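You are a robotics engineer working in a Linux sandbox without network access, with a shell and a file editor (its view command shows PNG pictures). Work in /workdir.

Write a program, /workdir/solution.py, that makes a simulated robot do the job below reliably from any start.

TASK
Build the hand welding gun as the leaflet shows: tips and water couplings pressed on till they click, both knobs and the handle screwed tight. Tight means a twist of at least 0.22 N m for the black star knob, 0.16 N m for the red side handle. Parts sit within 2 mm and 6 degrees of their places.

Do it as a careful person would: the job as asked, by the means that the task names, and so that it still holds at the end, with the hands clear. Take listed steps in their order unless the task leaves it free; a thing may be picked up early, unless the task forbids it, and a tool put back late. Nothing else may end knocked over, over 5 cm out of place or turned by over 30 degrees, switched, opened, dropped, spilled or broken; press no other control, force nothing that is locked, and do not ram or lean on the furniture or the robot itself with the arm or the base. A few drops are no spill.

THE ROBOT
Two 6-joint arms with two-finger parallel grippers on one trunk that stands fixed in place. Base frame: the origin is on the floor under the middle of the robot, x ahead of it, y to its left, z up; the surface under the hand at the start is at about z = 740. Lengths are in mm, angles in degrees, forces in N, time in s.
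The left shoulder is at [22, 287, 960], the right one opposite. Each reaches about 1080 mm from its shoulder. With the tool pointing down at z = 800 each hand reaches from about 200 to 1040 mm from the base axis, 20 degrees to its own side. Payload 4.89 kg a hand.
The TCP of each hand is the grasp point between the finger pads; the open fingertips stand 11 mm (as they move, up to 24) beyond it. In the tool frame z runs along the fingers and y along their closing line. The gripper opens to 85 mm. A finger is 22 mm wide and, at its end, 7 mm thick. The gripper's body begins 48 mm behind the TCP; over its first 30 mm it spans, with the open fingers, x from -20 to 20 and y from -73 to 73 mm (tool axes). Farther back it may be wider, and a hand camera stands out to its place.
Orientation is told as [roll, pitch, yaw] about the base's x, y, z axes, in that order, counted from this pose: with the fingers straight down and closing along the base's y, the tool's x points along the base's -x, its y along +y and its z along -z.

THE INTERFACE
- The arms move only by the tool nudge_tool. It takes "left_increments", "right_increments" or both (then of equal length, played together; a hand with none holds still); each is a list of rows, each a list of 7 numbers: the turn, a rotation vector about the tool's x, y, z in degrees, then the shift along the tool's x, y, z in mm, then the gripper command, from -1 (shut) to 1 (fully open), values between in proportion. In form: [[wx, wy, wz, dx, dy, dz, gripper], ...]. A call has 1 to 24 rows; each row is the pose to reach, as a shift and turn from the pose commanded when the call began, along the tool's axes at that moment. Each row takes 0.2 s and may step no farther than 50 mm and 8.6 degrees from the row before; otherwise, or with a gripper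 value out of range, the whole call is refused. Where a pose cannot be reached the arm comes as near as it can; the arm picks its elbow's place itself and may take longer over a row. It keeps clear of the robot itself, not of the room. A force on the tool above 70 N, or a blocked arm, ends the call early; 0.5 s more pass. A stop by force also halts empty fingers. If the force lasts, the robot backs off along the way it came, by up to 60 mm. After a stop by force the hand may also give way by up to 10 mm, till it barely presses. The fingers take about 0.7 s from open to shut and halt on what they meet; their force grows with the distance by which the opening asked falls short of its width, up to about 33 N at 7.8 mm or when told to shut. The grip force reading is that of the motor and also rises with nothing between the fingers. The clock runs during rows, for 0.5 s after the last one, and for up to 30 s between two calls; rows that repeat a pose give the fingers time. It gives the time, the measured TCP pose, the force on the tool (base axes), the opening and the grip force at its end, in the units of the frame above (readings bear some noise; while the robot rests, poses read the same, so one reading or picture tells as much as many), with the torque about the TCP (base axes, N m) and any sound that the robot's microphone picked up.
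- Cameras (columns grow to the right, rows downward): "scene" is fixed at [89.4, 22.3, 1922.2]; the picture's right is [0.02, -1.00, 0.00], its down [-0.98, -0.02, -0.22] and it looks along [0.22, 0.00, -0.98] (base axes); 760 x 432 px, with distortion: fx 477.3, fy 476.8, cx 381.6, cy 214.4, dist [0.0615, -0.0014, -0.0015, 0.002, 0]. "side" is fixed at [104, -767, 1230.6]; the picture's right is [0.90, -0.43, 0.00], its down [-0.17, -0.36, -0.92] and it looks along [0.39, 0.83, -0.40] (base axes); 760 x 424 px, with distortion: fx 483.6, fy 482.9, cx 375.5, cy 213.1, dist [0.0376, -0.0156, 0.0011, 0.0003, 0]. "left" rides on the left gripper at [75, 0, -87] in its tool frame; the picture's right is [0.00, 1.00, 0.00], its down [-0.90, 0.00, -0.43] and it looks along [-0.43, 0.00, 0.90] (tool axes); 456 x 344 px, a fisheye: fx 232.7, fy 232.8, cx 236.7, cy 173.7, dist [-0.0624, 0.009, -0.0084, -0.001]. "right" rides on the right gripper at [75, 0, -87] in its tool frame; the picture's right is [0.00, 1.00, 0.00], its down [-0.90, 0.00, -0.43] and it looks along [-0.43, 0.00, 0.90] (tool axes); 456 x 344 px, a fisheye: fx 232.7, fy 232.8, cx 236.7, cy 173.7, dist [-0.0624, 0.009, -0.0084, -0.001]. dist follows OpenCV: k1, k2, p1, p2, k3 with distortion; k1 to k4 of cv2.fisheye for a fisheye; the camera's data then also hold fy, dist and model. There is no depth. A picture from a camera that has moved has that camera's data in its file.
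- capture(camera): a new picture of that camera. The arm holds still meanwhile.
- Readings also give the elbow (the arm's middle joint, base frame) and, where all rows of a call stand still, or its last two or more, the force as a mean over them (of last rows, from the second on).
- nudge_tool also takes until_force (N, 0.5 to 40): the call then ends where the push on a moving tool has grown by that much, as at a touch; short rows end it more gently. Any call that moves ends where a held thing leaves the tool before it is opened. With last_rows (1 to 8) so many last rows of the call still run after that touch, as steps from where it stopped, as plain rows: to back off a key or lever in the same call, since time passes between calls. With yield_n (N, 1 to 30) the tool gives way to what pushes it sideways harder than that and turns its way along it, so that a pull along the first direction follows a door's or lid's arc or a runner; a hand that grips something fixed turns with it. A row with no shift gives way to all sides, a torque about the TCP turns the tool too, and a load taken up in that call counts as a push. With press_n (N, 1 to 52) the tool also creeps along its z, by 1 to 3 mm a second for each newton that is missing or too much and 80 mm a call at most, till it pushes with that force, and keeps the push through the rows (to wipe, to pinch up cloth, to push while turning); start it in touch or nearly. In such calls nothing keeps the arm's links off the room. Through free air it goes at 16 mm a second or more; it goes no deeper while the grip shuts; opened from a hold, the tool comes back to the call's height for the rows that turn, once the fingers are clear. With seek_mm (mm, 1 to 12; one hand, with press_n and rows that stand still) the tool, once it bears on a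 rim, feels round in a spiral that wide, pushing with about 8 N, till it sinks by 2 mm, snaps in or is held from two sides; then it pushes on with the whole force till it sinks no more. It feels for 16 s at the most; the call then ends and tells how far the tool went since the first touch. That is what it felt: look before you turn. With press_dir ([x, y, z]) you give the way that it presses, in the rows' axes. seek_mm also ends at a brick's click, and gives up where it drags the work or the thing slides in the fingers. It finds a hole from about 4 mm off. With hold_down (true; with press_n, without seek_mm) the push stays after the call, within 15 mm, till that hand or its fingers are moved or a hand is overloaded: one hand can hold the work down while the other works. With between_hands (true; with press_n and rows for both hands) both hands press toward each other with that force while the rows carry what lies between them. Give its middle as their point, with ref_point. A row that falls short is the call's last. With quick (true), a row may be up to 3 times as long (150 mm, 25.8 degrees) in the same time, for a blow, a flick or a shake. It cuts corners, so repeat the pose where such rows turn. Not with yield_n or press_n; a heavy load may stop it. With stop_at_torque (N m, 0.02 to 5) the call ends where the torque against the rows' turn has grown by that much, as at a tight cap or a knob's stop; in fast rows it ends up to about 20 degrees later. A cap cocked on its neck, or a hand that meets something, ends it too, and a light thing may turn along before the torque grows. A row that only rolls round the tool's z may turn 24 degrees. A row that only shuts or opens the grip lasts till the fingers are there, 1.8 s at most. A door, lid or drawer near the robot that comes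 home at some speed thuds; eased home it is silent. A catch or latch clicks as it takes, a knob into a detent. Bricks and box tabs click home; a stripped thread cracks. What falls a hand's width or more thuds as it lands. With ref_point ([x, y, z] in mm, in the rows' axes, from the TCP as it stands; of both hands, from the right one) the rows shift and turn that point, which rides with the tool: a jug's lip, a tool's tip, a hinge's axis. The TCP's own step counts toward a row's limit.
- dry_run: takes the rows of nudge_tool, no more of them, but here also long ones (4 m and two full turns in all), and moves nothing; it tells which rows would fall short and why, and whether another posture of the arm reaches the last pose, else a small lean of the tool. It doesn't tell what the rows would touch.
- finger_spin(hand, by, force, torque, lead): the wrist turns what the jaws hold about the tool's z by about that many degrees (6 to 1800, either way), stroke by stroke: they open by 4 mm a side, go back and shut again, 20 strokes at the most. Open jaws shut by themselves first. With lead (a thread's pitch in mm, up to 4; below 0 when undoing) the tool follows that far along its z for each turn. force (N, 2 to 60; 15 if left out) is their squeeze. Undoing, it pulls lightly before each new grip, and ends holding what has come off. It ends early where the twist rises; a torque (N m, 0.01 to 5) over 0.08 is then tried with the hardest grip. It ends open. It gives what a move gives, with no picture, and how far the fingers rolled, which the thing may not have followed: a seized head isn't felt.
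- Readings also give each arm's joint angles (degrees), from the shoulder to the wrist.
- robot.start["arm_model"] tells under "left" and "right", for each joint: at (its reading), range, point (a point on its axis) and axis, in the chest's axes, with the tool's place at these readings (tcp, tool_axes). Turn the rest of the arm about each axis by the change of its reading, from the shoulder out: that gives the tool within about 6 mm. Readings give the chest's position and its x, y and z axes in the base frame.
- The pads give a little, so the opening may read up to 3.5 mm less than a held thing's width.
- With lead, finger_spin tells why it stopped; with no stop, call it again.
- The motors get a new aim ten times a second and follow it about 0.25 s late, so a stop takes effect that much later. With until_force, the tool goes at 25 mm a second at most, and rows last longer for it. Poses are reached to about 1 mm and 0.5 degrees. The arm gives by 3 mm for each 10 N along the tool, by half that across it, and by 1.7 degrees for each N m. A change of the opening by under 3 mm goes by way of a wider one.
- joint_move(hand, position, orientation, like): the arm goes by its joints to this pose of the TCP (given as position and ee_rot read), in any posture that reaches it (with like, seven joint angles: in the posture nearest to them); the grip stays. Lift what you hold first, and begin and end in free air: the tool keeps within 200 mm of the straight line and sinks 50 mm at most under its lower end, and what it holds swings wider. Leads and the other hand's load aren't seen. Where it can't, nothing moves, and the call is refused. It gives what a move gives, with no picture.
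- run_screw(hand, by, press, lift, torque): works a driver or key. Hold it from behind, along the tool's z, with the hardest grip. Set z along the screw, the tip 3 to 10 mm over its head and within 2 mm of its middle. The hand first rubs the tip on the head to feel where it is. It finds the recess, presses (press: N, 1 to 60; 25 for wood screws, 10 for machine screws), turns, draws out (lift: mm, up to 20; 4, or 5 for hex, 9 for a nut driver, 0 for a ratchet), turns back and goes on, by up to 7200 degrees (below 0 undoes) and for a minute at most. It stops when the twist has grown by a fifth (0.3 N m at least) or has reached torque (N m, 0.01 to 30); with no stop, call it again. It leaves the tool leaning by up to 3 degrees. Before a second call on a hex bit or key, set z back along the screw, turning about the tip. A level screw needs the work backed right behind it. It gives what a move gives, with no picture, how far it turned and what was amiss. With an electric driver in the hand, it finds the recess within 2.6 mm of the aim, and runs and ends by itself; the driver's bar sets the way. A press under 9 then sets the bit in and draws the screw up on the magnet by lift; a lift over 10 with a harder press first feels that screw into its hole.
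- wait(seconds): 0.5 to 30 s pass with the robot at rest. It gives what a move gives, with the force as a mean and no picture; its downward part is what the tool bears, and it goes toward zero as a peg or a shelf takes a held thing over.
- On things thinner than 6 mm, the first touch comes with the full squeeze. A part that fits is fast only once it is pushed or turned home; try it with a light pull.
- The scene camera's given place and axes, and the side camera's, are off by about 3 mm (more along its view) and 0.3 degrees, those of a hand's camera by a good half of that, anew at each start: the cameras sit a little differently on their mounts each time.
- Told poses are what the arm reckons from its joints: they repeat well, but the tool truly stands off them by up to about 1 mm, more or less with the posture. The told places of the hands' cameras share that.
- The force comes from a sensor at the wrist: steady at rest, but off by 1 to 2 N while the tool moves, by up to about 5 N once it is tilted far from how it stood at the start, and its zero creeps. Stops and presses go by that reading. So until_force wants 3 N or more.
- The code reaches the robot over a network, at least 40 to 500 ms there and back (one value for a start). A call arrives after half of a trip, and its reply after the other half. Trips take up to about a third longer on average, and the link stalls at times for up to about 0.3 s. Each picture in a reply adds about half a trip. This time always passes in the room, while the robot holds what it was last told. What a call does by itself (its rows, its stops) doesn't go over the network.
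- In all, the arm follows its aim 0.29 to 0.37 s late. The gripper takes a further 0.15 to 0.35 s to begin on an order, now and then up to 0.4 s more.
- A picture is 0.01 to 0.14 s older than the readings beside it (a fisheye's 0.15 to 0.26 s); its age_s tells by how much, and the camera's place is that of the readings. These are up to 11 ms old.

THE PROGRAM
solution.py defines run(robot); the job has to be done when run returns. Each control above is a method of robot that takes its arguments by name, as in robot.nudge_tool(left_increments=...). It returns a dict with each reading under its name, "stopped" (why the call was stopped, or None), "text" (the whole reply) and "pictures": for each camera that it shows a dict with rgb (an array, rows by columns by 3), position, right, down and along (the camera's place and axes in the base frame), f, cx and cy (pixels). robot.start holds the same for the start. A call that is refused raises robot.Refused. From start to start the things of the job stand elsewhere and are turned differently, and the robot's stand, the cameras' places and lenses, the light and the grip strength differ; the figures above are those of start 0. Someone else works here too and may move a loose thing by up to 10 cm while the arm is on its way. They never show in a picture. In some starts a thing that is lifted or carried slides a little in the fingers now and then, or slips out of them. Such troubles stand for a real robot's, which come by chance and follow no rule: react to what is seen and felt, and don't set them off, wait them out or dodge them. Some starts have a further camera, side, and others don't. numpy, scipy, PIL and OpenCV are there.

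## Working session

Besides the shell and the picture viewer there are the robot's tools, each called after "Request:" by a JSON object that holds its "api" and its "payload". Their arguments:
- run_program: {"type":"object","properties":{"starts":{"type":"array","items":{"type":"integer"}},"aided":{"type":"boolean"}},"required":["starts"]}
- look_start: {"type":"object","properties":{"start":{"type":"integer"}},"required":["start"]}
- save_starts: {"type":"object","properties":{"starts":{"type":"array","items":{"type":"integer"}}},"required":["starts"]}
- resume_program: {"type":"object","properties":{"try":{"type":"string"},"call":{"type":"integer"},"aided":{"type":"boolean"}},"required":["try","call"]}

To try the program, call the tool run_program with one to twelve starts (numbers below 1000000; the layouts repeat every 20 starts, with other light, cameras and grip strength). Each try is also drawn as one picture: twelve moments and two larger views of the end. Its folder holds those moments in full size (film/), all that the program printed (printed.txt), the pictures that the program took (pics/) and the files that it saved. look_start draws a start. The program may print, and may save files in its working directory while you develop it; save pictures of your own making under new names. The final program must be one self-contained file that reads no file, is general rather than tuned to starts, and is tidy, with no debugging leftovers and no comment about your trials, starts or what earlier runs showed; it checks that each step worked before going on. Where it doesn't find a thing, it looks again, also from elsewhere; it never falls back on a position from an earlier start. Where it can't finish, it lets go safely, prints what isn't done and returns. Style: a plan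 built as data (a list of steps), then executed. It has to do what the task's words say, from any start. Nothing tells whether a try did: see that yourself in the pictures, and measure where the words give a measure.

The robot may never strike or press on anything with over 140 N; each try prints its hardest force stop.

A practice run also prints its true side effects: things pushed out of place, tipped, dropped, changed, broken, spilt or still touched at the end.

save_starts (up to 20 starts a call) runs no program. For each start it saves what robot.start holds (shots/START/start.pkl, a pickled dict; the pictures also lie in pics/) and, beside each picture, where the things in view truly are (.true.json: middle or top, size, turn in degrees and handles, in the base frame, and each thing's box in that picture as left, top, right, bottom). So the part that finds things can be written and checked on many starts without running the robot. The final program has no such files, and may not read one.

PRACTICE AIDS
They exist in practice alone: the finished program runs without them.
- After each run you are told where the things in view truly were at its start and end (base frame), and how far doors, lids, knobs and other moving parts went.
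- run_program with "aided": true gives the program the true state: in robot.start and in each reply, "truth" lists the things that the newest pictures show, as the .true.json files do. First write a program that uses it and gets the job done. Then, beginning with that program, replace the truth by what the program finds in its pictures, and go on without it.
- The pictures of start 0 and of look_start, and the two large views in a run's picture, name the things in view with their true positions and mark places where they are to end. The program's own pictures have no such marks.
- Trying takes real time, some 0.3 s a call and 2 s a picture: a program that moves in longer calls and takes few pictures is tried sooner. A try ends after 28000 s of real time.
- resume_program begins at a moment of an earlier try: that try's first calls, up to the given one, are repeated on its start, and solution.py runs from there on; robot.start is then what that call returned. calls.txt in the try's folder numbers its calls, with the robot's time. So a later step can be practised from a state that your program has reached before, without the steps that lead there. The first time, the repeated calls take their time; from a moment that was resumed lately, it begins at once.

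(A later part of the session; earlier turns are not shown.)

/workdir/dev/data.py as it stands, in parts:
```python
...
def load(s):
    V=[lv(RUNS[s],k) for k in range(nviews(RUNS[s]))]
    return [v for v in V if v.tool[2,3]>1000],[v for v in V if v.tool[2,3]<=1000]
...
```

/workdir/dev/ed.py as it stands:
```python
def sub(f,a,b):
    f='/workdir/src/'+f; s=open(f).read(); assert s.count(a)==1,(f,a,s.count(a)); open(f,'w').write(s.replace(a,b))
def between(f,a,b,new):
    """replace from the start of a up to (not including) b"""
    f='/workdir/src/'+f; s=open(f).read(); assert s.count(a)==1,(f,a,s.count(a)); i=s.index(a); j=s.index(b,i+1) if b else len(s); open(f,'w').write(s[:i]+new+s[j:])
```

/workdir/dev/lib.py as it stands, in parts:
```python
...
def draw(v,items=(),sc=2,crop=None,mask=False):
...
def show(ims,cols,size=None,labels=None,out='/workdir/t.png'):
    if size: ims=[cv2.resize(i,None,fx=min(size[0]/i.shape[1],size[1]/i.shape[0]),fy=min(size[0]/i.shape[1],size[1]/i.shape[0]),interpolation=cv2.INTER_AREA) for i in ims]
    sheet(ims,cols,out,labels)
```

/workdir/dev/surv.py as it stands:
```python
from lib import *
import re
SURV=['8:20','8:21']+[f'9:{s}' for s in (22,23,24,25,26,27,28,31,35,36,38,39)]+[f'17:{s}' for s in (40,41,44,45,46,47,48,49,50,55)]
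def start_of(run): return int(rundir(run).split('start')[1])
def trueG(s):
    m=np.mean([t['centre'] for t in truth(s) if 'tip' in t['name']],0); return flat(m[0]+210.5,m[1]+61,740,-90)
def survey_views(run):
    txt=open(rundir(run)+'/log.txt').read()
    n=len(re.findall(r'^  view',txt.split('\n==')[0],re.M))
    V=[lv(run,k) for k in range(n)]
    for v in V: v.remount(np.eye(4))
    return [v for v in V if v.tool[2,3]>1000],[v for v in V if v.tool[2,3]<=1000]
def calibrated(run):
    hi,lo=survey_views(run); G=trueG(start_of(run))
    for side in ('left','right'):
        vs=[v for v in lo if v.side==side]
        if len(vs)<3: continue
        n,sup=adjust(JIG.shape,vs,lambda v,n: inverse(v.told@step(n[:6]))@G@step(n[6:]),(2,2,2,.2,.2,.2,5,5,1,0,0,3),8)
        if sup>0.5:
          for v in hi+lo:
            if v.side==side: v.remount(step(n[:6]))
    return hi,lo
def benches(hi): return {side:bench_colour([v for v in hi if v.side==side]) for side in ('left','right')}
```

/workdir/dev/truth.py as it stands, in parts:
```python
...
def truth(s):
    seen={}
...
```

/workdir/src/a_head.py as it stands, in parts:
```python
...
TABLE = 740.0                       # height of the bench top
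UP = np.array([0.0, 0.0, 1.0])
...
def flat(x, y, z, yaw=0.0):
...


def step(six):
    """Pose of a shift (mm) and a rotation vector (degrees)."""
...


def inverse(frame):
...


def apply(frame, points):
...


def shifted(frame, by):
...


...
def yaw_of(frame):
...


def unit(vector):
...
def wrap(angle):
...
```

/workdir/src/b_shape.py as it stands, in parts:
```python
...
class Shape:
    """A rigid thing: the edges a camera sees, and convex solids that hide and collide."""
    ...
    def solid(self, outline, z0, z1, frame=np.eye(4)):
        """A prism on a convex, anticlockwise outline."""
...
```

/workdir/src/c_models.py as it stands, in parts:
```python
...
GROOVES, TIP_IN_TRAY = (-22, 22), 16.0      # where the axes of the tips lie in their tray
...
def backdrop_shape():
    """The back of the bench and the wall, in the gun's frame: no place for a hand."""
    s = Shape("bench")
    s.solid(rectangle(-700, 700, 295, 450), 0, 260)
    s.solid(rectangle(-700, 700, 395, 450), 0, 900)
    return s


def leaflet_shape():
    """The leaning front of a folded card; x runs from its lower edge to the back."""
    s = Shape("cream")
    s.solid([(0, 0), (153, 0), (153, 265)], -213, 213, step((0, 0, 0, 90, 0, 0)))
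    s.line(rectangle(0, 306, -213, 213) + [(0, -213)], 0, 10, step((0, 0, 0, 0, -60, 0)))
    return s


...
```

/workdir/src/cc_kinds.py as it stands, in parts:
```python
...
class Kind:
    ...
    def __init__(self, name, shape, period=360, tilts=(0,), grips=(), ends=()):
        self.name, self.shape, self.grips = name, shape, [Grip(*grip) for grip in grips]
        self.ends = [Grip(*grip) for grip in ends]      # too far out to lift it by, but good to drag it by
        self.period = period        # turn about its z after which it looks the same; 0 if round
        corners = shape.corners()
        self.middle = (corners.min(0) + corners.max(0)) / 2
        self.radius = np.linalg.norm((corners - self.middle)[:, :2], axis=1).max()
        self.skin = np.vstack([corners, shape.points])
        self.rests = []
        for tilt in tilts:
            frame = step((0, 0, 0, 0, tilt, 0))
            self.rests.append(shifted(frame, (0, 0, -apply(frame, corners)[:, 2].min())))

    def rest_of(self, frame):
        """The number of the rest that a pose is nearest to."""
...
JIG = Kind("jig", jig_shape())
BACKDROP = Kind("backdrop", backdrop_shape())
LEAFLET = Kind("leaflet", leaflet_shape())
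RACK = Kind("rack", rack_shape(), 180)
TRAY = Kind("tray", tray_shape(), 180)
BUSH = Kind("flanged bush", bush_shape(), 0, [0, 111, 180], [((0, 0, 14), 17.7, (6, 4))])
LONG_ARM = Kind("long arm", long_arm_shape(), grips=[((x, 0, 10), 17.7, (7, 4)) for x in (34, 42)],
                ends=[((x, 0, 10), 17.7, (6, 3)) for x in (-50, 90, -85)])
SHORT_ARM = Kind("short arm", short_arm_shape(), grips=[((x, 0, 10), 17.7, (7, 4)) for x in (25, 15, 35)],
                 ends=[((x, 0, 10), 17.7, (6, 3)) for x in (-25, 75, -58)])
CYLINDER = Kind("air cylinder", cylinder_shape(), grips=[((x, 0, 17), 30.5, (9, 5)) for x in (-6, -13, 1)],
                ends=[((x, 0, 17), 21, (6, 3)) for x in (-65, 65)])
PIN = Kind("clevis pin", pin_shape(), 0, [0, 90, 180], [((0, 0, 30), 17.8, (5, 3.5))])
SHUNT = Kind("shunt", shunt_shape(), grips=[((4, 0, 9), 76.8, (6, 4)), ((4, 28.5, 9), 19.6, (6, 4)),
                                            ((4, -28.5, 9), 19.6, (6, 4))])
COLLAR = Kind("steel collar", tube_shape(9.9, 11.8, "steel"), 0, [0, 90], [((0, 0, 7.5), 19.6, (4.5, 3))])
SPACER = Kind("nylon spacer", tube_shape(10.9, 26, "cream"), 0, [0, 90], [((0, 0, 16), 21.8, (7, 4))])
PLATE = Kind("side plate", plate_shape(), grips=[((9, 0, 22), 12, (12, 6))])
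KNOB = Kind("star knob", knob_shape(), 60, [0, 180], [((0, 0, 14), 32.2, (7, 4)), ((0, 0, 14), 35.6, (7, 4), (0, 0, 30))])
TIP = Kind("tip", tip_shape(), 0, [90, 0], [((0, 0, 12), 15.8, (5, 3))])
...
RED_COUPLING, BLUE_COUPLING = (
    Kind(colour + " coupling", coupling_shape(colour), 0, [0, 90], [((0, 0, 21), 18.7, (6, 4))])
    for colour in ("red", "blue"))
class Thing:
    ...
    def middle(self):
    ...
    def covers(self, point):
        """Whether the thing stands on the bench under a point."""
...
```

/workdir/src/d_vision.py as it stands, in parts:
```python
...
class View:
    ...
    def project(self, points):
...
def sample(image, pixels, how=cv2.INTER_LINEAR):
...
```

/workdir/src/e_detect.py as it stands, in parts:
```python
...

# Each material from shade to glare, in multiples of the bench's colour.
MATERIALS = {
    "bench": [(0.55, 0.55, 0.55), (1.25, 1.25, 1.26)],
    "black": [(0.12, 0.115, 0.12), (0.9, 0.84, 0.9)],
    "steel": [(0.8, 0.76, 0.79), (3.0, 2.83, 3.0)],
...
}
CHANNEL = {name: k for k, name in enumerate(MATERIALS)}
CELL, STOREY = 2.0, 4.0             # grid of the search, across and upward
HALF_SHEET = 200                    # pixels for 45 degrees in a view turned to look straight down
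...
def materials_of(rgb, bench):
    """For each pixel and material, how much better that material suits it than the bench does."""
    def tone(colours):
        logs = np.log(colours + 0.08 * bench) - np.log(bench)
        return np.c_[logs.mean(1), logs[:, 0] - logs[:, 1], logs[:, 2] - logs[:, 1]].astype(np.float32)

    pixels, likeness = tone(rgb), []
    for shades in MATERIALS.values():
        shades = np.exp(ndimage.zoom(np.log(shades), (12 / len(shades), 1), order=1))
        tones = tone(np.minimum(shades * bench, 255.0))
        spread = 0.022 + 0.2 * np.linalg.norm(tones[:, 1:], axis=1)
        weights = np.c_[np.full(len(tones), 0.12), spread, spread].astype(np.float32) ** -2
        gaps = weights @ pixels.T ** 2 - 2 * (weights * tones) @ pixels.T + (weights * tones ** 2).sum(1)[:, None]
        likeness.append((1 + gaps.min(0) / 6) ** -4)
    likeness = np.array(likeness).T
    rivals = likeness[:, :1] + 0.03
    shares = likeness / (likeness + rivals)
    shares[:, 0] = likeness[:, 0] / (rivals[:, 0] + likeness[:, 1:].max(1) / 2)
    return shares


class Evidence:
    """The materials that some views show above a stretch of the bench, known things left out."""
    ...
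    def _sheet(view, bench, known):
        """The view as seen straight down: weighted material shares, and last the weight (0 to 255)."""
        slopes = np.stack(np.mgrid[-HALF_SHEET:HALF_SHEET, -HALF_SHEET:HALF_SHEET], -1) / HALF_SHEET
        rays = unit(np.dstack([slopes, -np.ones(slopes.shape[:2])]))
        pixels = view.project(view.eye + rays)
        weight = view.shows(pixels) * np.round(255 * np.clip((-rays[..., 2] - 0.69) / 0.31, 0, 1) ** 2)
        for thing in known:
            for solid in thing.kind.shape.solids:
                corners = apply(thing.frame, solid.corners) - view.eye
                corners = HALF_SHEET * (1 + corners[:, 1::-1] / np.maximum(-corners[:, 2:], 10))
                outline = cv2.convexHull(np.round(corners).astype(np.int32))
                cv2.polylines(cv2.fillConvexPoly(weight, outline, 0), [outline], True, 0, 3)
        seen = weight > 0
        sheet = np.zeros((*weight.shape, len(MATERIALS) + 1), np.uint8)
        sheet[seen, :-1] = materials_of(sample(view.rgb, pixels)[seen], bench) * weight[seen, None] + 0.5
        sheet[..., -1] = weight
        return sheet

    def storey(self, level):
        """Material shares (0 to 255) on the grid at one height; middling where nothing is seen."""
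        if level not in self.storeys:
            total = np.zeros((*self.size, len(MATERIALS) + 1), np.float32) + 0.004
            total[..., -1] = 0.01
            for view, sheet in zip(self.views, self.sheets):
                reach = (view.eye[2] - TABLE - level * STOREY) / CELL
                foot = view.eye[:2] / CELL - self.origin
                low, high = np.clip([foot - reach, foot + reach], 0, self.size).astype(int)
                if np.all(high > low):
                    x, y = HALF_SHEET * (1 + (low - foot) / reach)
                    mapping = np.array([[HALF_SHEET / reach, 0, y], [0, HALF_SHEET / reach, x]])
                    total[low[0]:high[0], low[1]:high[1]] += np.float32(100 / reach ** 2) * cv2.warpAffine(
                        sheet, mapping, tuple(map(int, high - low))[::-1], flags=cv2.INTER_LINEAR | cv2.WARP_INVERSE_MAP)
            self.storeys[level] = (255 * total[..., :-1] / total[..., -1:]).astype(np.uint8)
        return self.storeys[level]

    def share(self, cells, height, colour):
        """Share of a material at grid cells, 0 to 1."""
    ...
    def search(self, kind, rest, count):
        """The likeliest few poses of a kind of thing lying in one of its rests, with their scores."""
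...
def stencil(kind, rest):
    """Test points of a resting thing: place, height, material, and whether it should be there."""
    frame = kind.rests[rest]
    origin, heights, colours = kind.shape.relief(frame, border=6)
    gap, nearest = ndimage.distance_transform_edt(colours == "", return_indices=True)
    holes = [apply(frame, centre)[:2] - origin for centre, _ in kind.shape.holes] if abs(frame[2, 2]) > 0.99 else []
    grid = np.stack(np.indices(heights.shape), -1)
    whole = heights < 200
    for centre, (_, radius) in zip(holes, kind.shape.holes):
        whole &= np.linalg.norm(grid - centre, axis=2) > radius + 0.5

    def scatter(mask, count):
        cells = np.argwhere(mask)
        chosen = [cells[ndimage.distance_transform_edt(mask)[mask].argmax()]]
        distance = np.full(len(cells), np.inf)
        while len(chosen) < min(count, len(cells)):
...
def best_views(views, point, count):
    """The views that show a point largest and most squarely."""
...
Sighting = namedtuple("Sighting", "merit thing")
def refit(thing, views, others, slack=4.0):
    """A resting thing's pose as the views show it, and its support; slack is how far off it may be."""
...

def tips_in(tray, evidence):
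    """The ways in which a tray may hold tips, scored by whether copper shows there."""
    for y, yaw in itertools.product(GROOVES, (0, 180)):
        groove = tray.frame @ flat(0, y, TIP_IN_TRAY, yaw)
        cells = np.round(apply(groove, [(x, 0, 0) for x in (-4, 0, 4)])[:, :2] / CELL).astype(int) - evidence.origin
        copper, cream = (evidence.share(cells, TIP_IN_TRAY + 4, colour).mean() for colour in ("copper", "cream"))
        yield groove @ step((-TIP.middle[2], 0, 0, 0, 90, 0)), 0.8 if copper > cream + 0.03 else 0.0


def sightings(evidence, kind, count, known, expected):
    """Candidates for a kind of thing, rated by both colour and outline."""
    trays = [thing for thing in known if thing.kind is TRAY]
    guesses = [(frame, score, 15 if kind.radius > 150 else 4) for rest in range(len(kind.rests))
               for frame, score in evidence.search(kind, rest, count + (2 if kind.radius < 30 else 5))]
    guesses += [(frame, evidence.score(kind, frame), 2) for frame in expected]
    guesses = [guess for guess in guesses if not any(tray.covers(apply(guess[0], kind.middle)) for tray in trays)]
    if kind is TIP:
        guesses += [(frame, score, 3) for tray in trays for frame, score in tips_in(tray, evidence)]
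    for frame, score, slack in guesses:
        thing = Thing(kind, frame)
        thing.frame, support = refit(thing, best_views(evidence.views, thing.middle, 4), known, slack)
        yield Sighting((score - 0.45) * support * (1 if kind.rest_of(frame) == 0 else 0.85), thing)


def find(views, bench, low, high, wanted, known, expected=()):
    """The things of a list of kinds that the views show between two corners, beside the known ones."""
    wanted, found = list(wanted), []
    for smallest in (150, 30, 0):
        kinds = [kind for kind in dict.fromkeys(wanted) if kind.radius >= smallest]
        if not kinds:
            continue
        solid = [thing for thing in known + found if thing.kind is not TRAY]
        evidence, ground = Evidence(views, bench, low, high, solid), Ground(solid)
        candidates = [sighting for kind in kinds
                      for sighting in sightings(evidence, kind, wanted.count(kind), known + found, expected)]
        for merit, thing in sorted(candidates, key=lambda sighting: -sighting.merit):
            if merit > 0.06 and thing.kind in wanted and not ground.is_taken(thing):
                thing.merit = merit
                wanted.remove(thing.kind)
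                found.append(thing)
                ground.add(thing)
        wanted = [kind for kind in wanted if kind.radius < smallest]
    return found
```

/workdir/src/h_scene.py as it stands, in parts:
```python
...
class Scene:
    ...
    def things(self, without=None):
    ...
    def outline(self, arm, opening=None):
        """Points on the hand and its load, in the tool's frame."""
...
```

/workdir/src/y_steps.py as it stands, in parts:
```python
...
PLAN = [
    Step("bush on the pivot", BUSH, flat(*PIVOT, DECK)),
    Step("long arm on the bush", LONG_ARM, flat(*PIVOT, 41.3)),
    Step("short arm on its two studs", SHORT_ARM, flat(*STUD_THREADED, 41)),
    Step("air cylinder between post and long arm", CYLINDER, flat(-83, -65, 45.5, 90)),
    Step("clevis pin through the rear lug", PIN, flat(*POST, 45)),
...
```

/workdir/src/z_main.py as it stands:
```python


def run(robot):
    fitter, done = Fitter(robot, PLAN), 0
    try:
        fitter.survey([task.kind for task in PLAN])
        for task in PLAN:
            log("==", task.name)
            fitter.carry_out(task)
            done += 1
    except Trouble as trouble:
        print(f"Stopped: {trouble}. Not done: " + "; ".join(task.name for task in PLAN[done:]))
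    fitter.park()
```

```bash
cd /workdir/dev; cp -r ../src ../src_017; cat > p1.py <<'E'
from ed import *
f='e_detect.py'
sub(f,'''# Each material from shade to glare, in multiples of the bench's colour.
MATERIALS = {
    "bench": [(0.55, 0.55, 0.55), (1.25, 1.25, 1.26)],
''','''# Each material from shade to glare, in multiples of the bench's colour.
BENCH_SHADES = [(0.55, 0.55, 0.55), (1.25, 1.25, 1.26)]
MATERIALS = {
''')
sub(f,'''CHANNEL = {name: k for k, name in enumerate(MATERIALS)}
''','''CHANNEL = {name: k for k, name in enumerate(["any", *MATERIALS])}      # "any" is all but the bench
''')
sub(f,'for shades in MATERIALS.values():','for shades in [BENCH_SHADES, *MATERIALS.values()]:')
sub(f,'shares[:, 0] = likeness[:, 0] / (rivals','shares[:, 0] = 1 - likeness[:, 0] / (rivals')
sub(f,'(*weight.shape, len(MATERIALS) + 1)','(*weight.shape, len(CHANNEL) + 1)')
sub(f,'(*self.size, len(MATERIALS) + 1)','(*self.size, len(CHANNEL) + 1)')
sub(f,'whole = heights < 200','whole = heights < 90')
between(f,'def tips_in(','def find(','''def tips_in(tray, evidence):
    """The ways in which a tray may hold tips, scored by whether copper shows there."""
    for y, yaw in itertools.product(GROOVES, (0, 180)):
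        groove = tray.frame @ flat(0, y, TIP_IN_TRAY, yaw)
        cells = np.round(apply(groove, [(x, 0, 0) for x in (-4, 0, 4)])[:, :2] / CELL).astype(int) - evidence.origin
        copper, cream = (evidence.share(cells, TIP_IN_TRAY + 4, colour).mean() for colour in ("copper", "cream"))
        yield groove @ step((-TIP.middle[2], 0, 0, 0, 90, 0)), 0.3 + 0.5 * copper / max(copper, cream, 0.01)


def right_way_round(tip, view):
    """How likely a tip's ends are as supposed, from 0 to 1: its mouth is a dark hole and its nose is not."""
    eye = apply(inverse(tip.frame), view.eye) - TIP.middle
    if np.linalg.norm(eye) > 230 or abs(unit(eye)[2]) < 0.3:
        return 1.0
    along = np.sign(eye[2]) * np.arange(TIP.middle[2], -4.5, -0.5)[:, None, None] * UP
    points = TIP.middle + along + np.array([[-2], [0], [2]]) * unit(np.cross(eye, UP))
    brightness = sample(view.rgb, view.project(apply(tip.frame, points))).mean((1, 2)) + 1
    nose = 2 * brightness[:13].min() / np.median(brightness[18:])
    return min(nose if eye[2] > 0 else 1 / nose, 1.0)


def sightings(evidence, kind, count, known, expected):
    """Candidates for a kind of thing, rated by both colour and outline."""
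    trays = [thing for thing in known if thing.kind is TRAY]
    guesses = [(frame, score, 15 if kind.radius > 150 else 4) for rest in range(len(kind.rests))
               for frame, score in evidence.search(kind, rest, count + (2 if kind.radius < 30 else 5))]
    guesses += [(thing.frame, max(evidence.score(kind, thing.frame), 0.7), 2) for thing in expected if thing.kind is kind]
    guesses = [guess for guess in guesses if not any(tray.covers(apply(guess[0], kind.middle)) for tray in trays)]
    if kind is TIP:
        guesses += [(frame, score, 3) for tray in trays for frame, score in tips_in(tray, evidence)]
    for frame, score, slack in guesses:
        thing = Thing(kind, frame)
        views = best_views(evidence.views, thing.middle, 4)
        thing.frame, support = refit(thing, views, known, slack)
        likely = [right_way_round(thing, view) for view in views if kind is TIP]
        yield Sighting((score - 0.45) * support * min(likely, default=1) * 0.85 ** kind.rest_of(frame), thing)


''')
sub(f,'def find(views, bench, low, high, wanted, known, expected=()):','def find(views, bench, low, high, wanted, known, expected=(), least=0.06):')
sub(f,'if merit > 0.06 and','if merit > least and')
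sub('c_models.py','''    s = Shape("cream")
    s.solid([(0, 0), (153, 0)''','''    s = Shape("any")
    s.solid([(0, 0), (153, 0)''')
sub('c_models.py','s = Shape("bench")','s = Shape("any")')
f='cc_kinds.py'
sub(f,'''        for tilt in tilts:
            frame = step((0, 0, 0, 0, tilt, 0))
''','''        for tilt in tilts:          # about its y, after half a period about its z
            frame = step((0, 0, 0, 0, tilt, 0)) @ flat(0, 0, 0, period / 2 if tilt % 180 else 0)
''')
sub(f,'[((0, 0, 14), 17.7, (6, 4))])','[((0, 0, 14), 17.7, (6, 4)), ((0, 0, 3), 29.8, (7, 4))])')
sub(f,'[((0, 0, 30), 17.8, (5, 3.5))])','[((0, 0, 30), 17.8, (5, 3.5)), ((0, 0, 12), 7.7, (6, 3.5))])')
sub(f,'[((0, 0, 7.5), 19.6, (4.5, 3))])','[((0, 0, z), 19.6, (4.5, 3)) for z in (7.5, 9)])')
sub(f,'60, [0, 180], [((0, 0, 14), 32.2, (7, 4)), ((0, 0, 14), 35.6, (7, 4), (0, 0, 30))])','60, [0, 90, 180],\n            [((0, 0, 14), 32.2, (7, 4)), ((0, 0, 14), 35.6, (7, 4), (0, 0, 30))])')
E
python3 p1.py; cat > t25.py <<'E'
from surv import *
PARTS=[t.kind for t in PLAN]
NAME={'flanged bush':BUSH,'long copper arm':LONG_ARM,'short copper arm':SHORT_ARM,'air cylinder':CYLINDER,'clevis pin':PIN,'copper shunt':SHUNT,'steel collar':COLLAR,'nylon spacer':SPACER,'yellow side plate':PLATE,'black star knob':KNOB,'copper gun tip':TIP}
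def inventory(run):
    hi,lo=calibrated(run); G=trueG(start_of(run)); bench=benches(hi)
    known=[Thing(JIG,G),Thing(BACKDROP,G)]; c=apply(G,[(-700,-295,0),(640,295,0)])[:,:2]
    return hi,known,find(hi,bench,c.min(0),c.max(0),[LEAFLET,RACK,TRAY]+PARTS,known)
def one(run):
    s=start_of(run); t0=time.time(); hi,known,found=inventory(run); G=trueG(s); o=[]
    for t in truth(s):
        f=min([f for f in found if f.kind is NAME[t['name']]],key=lambda f:np.linalg.norm(f.middle[:2]-t['centre'][:2]),default=None)
        d=np.linalg.norm(f.middle[:2]-t['centre'][:2]) if f else 999
        if d>3.5: o.append(f"MISS {t['name']} {d:.0f}")
        elif f.kind in (LONG_ARM,SHORT_ARM,SHUNT) and abs(wrap(yaw_of(f.frame)-t['yaw']))>5: o.append(f"YAW {t['name']}")
    print(run,f'{time.time()-t0:.0f}s',len(found),'leaf',*[f'{(inverse(G)@k.frame)[:2,3].round()} {yaw_of(k.frame):.0f} {k.merit:.2f}' for k in found if k.kind is LEAFLET],o,[f'{f.kind.name[:7]} {f.merit:.2f}' for f in sorted(found,key=lambda f:f.merit)[:3]],[(f.kind.name,round(f.frame[2,2],1)) for f in found if f.frame[2,2]<.9 and f.kind is not TIP],flush=True)
    return s,[(t.kind.name,t.frame) for t in known+found]
if __name__=='__main__':
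    import multiprocessing as mp
    with mp.Pool(2) as p: W=dict(p.map(one,sys.argv[1:] or SURV,1))
    if not sys.argv[1:]: pickle.dump(W,open('worlds.pkl','wb'))
E
nproc; OMP_NUM_THREADS=1 timeout 570 python3 t25.py
```

```text
2
8:20 16s 23 leaf [ 29. 180.] -0 0.22 [] ['blue co 0.17', 'red cou 0.19', 'star kn 0.20'] []
8:21 17s 23 leaf [-132.  176.] 5 0.28 [] ['blue co 0.14', 'star kn 0.18', 'clevis  0.18'] []
9:22 16s 23 leaf [-114.  125.] 4 0.29 [] ['blue co 0.16', 'flanged 0.20', 'star kn 0.25'] []
9:23 16s 23 leaf [ 13. 149.] 2 0.29 [] ['blue co 0.14', 'flanged 0.16', 'star kn 0.21'] []
9:24 16s 23 leaf [-93. 162.] -2 0.28 [] ['blue co 0.16', 'flanged 0.17', 'star kn 0.19'] []
9:25 18s 23 leaf [ 39. 157.] 6 0.26 [] ['blue co 0.11', 'star kn 0.15', 'flanged 0.16'] []
9:26 16s 23 leaf [-40. 173.] 4 0.30 [] ['blue co 0.21', 'air cyl 0.22', 'star kn 0.23'] []
9:27 18s 23 leaf [-19. 177.] -0 0.26 [] ['blue co 0.15', 'star kn 0.16', 'star kn 0.20'] [('blue coupling', np.float64(0.0))]
9:28 20s 23 leaf [ 67. 136.] -13 0.26 [] ['blue co 0.11', 'star kn 0.15', 'flanged 0.16'] []
9:31 20s 23 leaf [ -9. 121.] -1 0.28 [] ['blue co 0.16', 'red cou 0.20', 'flanged 0.22'] []
9:35 17s 23 leaf [ 14. 182.] -12 0.27 ['MISS air cylinder 4', 'MISS clevis pin 4', 'MISS copper gun tip 6', 'MISS copper gun tip 4', 'MISS copper shunt 5', 'MISS nylon spacer 4', 'MISS short copper arm 5', 'MISS steel collar 4', 'MISS yellow side plate 4'] ['blue co 0.10', 'nylon s 0.14', 'star kn 0.16'] [('red coupling', np.float64(0.0))]
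9:36 21s 23 leaf [ 10. 147.] 0 0.22 ['MISS long copper arm 17'] ['steel c 0.11', 'blue co 0.12', 'air cyl 0.14'] []
9:38 18s 23 leaf [-139.  184.] 10 0.24 [] ['clevis  0.19', 'air cyl 0.20', 'clevis  0.21'] []
9:39 17s 23 leaf [-132.  142.] -1 0.26 [] ['blue co 0.15', 'flanged 0.18', 'nylon s 0.19'] []
17:40 17s 23 leaf [ 24. 183.] -1 0.26 [] ['tip 0.17', 'blue co 0.18', 'red cou 0.19'] []
17:41 15s 23 leaf [-130.  177.] 5 0.33 [] ['blue co 0.17', 'star kn 0.22', 'air cyl 0.23'] []
17:44 16s 23 leaf [-96. 162.] -2 0.27 [] ['blue co 0.16', 'flanged 0.16', 'star kn 0.19'] []
17:45 16s 23 leaf [ 41. 158.] 6 0.27 ['MISS long copper arm 14'] ['blue co 0.13', 'long ar 0.15', 'flanged 0.15'] []
17:46 18s 23 leaf [-38. 174.] 4 0.27 [] ['blue co 0.14', 'clevis  0.16', 'clevis  0.18'] []
17:47 14s 23 leaf [-15. 179.] -0 0.30 [] ['blue co 0.15', 'red cou 0.21', 'star kn 0.21'] [('blue coupling', np.float64(0.0))]
17:48 14s 23 leaf [ 64. 135.] -13 0.23 [] ['blue co 0.15', 'star kn 0.17', 'red cou 0.19'] []
17:49 15s 23 leaf [-91. 193.] 6 0.28 [] ['blue co 0.16', 'star kn 0.22', 'flanged 0.22'] []
17:50 12s 23 leaf [ 34. 159.] 4 0.24 [] ['blue co 0.11', 'red cou 0.16', 'steel c 0.19'] []
17:55 13s 23 leaf [  8. 180.] -12 0.27 [] ['blue co 0.14', 'star kn 0.20', 'nylon s 0.20'] [('red coupling', np.float64(0.0))]
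```

```bash
cd /workdir/dev; cat > t26.py <<'E'
from t25 import *
KINDS={k.name:k for k in globals().values() if isinstance(k,Kind)}
W=pickle.load(open('worlds.pkl','rb')); ims=[]
for run in ('9:36','17:45'):
    hi,lo=calibrated(run); s=start_of(run); G=trueG(s); known=[Thing(JIG,G)]
    t=[t for t in truth(s) if t['name'].startswith('long')][0]; F=flat(*t['centre'][:2],TABLE,t['yaw']); F=shifted(F,-(F[:3,:3]@LONG_ARM.middle)*(1,1,0))
    m=np.array(t['centre'][:2]); ev=Evidence(hi,benches(hi),m-150,m+150,known)
    for fr,sc in ev.search(LONG_ARM,0,6)+[(F,ev.score(LONG_ARM,F))]:
        th=Thing(LONG_ARM,fr); vs=best_views(hi,th.middle,4); f,sup=refit(th,vs,known,4)
        print(run,(inverse(F)@fr)[:2,3].round(),round(yaw_of(inverse(F)@fr)),f'{sc:.2f} {sup:.2f}')
    ims+=[draw(v,[(LONG_ARM.shape,f)],sc=3,crop=15) for v in vs[-2:]]+[cv2.cvtColor(cv2.resize(ev.storey(4)[::-1,::-1,CHANNEL['copper']].copy(),None,fx=3,fy=3),cv2.COLOR_GRAY2RGB)]
for run in ('17:50','9:25','17:46'):
    hi,lo=calibrated(run); w=W[start_of(run)]; things=[Thing(KINDS[n],f) for n,f in w]
    for th in things:
        if th.kind in (BLUE_COUPLING,RED_COUPLING,KNOB,BUSH):
            m=th.middle[:2]; ev=Evidence(hi,benches(hi),m-60,m+60,things[:1]); vs=best_views(hi,th.middle,4)
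            print(run,th.kind.name,f'{ev.score(th.kind,th.frame):.2f} {refit(th,vs,[],2)[1]:.2f}')
            if th.kind is BLUE_COUPLING: ims+=[draw(v,[],sc=1)[tuple(slice(int(c)-20,int(c)+20) for c in v.project([th.middle])[0][::-1])] for v in vs[-2:]]; print(benches(hi),ims[-1][17:24,17:24].reshape(-1,3)[::6].tolist())
show(ims,6,size=(300,300))
E
python3 t26.py
```

```text
9:36 [-19.   1.] 0 0.73 0.53
9:36 [57. -1.] -178 0.72 0.52
9:36 [-57.  -3.] 2 0.68 0.37
9:36 [93. -2.] -178 0.67 0.37
9:36 [-60. 139.] -29 0.65 0.45
9:36 [-103.   -3.] 5 0.64 0.30
9:36 [0. 0.] 0 0.70 0.77
17:45 [-16.  -1.] 1 0.70 0.58
17:45 [-238.  118.] -4 0.69 0.11
17:45 [55. -4.] -177 0.68 0.58
17:45 [ -7. 137.] -164 0.65 0.55
17:45 [92. -1.] -177 0.65 0.42
17:45 [-52.  -2.] 1 0.64 0.42
17:45 [0. 0.] 0 0.69 0.87
17:50 star knob 0.76 0.66
17:50 flanged bush 0.76 0.63
17:50 star knob 0.75 0.62
17:50 red coupling 0.71 0.70
17:50 blue coupling 0.64 0.67
{'left': array([115., 120., 105.], dtype=float32), 'right': array([114., 115.,  97.], dtype=float32)} [[113, 125, 156], [133, 144, 170], [188, 192, 202], [230, 227, 216], [226, 220, 196], [166, 164, 151], [119, 125, 142], [110, 122, 152], [141, 148, 161]]
9:25 red coupling 0.73 0.66
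9:25 star knob 0.75 0.56
9:25 flanged bush 0.76 0.51
9:25 star knob 0.74 0.50
9:25 blue coupling 0.63 0.66
{'left': array([ 96.5, 104. , 105.5], dtype=float32), 'right': array([110., 121., 119.], dtype=float32)} [[59, 90, 154], [90, 126, 198], [94, 126, 194], [92, 113, 161], [89, 105, 143], [82, 103, 149], [75, 104, 163], [78, 107, 168], [224, 212, 162]]
17:46 flanged bush 0.85 0.68
17:46 star knob 0.70 0.73
17:46 red coupling 0.72 0.77
17:46 star knob 0.66 0.72
17:46 blue coupling 0.64 0.80
{'left': array([125., 129., 114.], dtype=float32), 'right': array([130., 135., 116.], dtype=float32)} [[103, 132, 185], [204, 216, 232], [236, 241, 240], [131, 132, 128], [70, 74, 79], [102, 117, 148], [100, 127, 179], [70, 100, 151], [123, 139, 173]]
```

View /workdir/t.png

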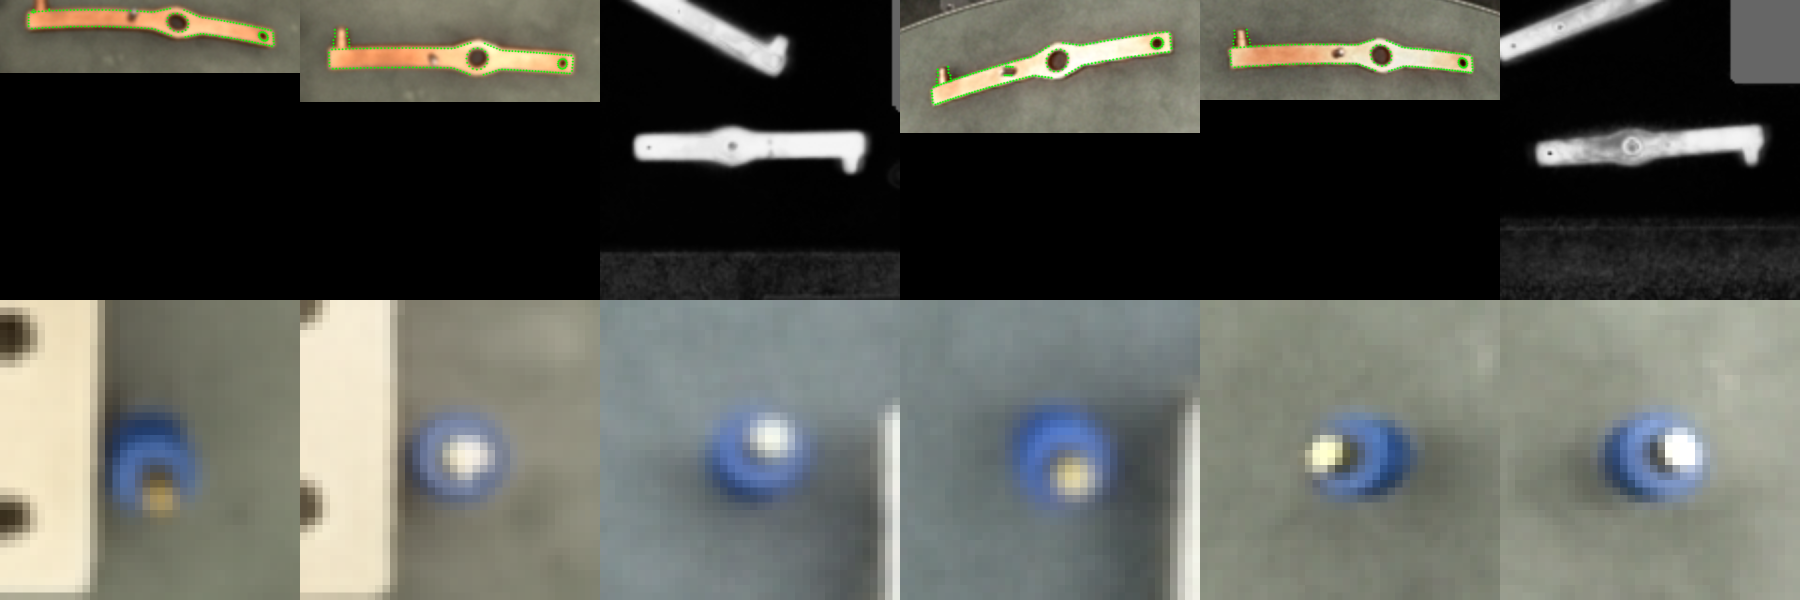

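```bash
cd /workdir; ls; ls src dev; wc -l src/*; cat dev/mk.sh; cat dev/debug.py
```

```text
__pycache__
dev
m0.png
m1.png
pics
runs
shots
solution.py
src
src_017
start0
t.png
t2.png
t3.png
dev:
all.py
base.py
cam.py
data.py
debug.py
e1.py
e2.py
e3.py
e4.py
e5.py
e6.py
e7.py
e8.py
ed.py
fake.py
fitjig.py
fitjig2.py
fitjig3.py
fitp2.py
fitp3.py
fitp4.py
fitparts.py
fw.py
fw2.py
jigpar.pkl
jigpar2.pkl
leaf.py
lg.sh
lib.py
mem.log
mk.sh
mont.py
p1.py
p2.py
rs.py
sheet.py
side1.py
surv.py
sv.py
t1.py
t10.out
t10.py
t11.py
t12.py
t13.py
t14.py
t15.py
t16.py
t17.py
t18.py
t19.py
t2.py
t20.py
t21.py
t22.py
t23.py
t24.py
t25.py
t26.py
t3.py
t4.py
t5.py
t6.py
t7.py
t8.py
t9.py
truth.py
views0.pkl
worlds.pkl

src:
a_head.py
b_shape.py
c_models.py
cc_kinds.py
d_vision.py
dd_ground.py
e_detect.py
f_arm.py
g_plan.py
h_scene.py
i_work.py
y_steps.py
z_main.py
   68 src/a_head.py
  141 src/b_shape.py
  235 src/c_models.py
   83 src/cc_kinds.py
  124 src/d_vision.py
   35 src/dd_ground.py
  250 src/e_detect.py
  182 src/f_arm.py
  129 src/g_plan.py
  171 src/h_scene.py
  381 src/i_work.py
   30 src/y_steps.py
   18 src/z_main.py
 1847 total
#!/bin/bash
# mk.sh [experiment.py] : build solution.py with debugging
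cd /workdir; export LC_ALL=C; cat src/[a-y]*.py dev/debug.py ${1:-src/z_main.py} > solution.py; python3 -m py_compile solution.py


# ---- development only
import pickle as _pk, os as _os
_LOG = open('log.txt', 'w')
np.set_printoptions(precision=2, suppress=True, linewidth=200)
def log(*a):
    print(*[round(float(x),2) if isinstance(x,(float,np.floating)) else x for x in a], file=_LOG, flush=True)
_N = [0]
_take0 = Arm._take
def _take1(self, reply):
    r = _take0(self, reply)
    _N[0] += 1
    extra = [l for l in self.text.split('\n') if not l.startswith(('time_s', 'left_', 'right_', 'chest', 'left joints', 'right joints'))]
    log(f"  #{getattr(self.robot,'_n',0)} t={reply.get('time_s')} {self.side[0]} p={self.position} r={reply[self.side+'_ee_rot']} F={self.force} T={self.torque} w={self.opening} g={reply[self.side+'_gripper_force']}", *extra)
    return r
Arm._take = _take1
_look0 = Arm.look
_V = [0]
def _look1(self):
    v = _look0(self)
    _os.makedirs('views', exist_ok=True)
    d = dict(v.__dict__); d['rgb'] = v.rgb.astype(np.uint8); d.pop('clear'); d['side'] = self.side
    d = {k: x for k, x in d.items() if not k.startswith('_')}
    _pk.dump(d, open(f'views/{_V[0]:03d}.pkl', 'wb'))
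    log(f'  view {_V[0]}'); v.number = _V[0]
    _V[0] += 1
    return v
Arm.look = _look1
def six(about, guess, frame):
    change = inverse(about) @ frame @ inverse(guess) @ about
    return np.r_[change[:3, 3], turn_of(change)]
```

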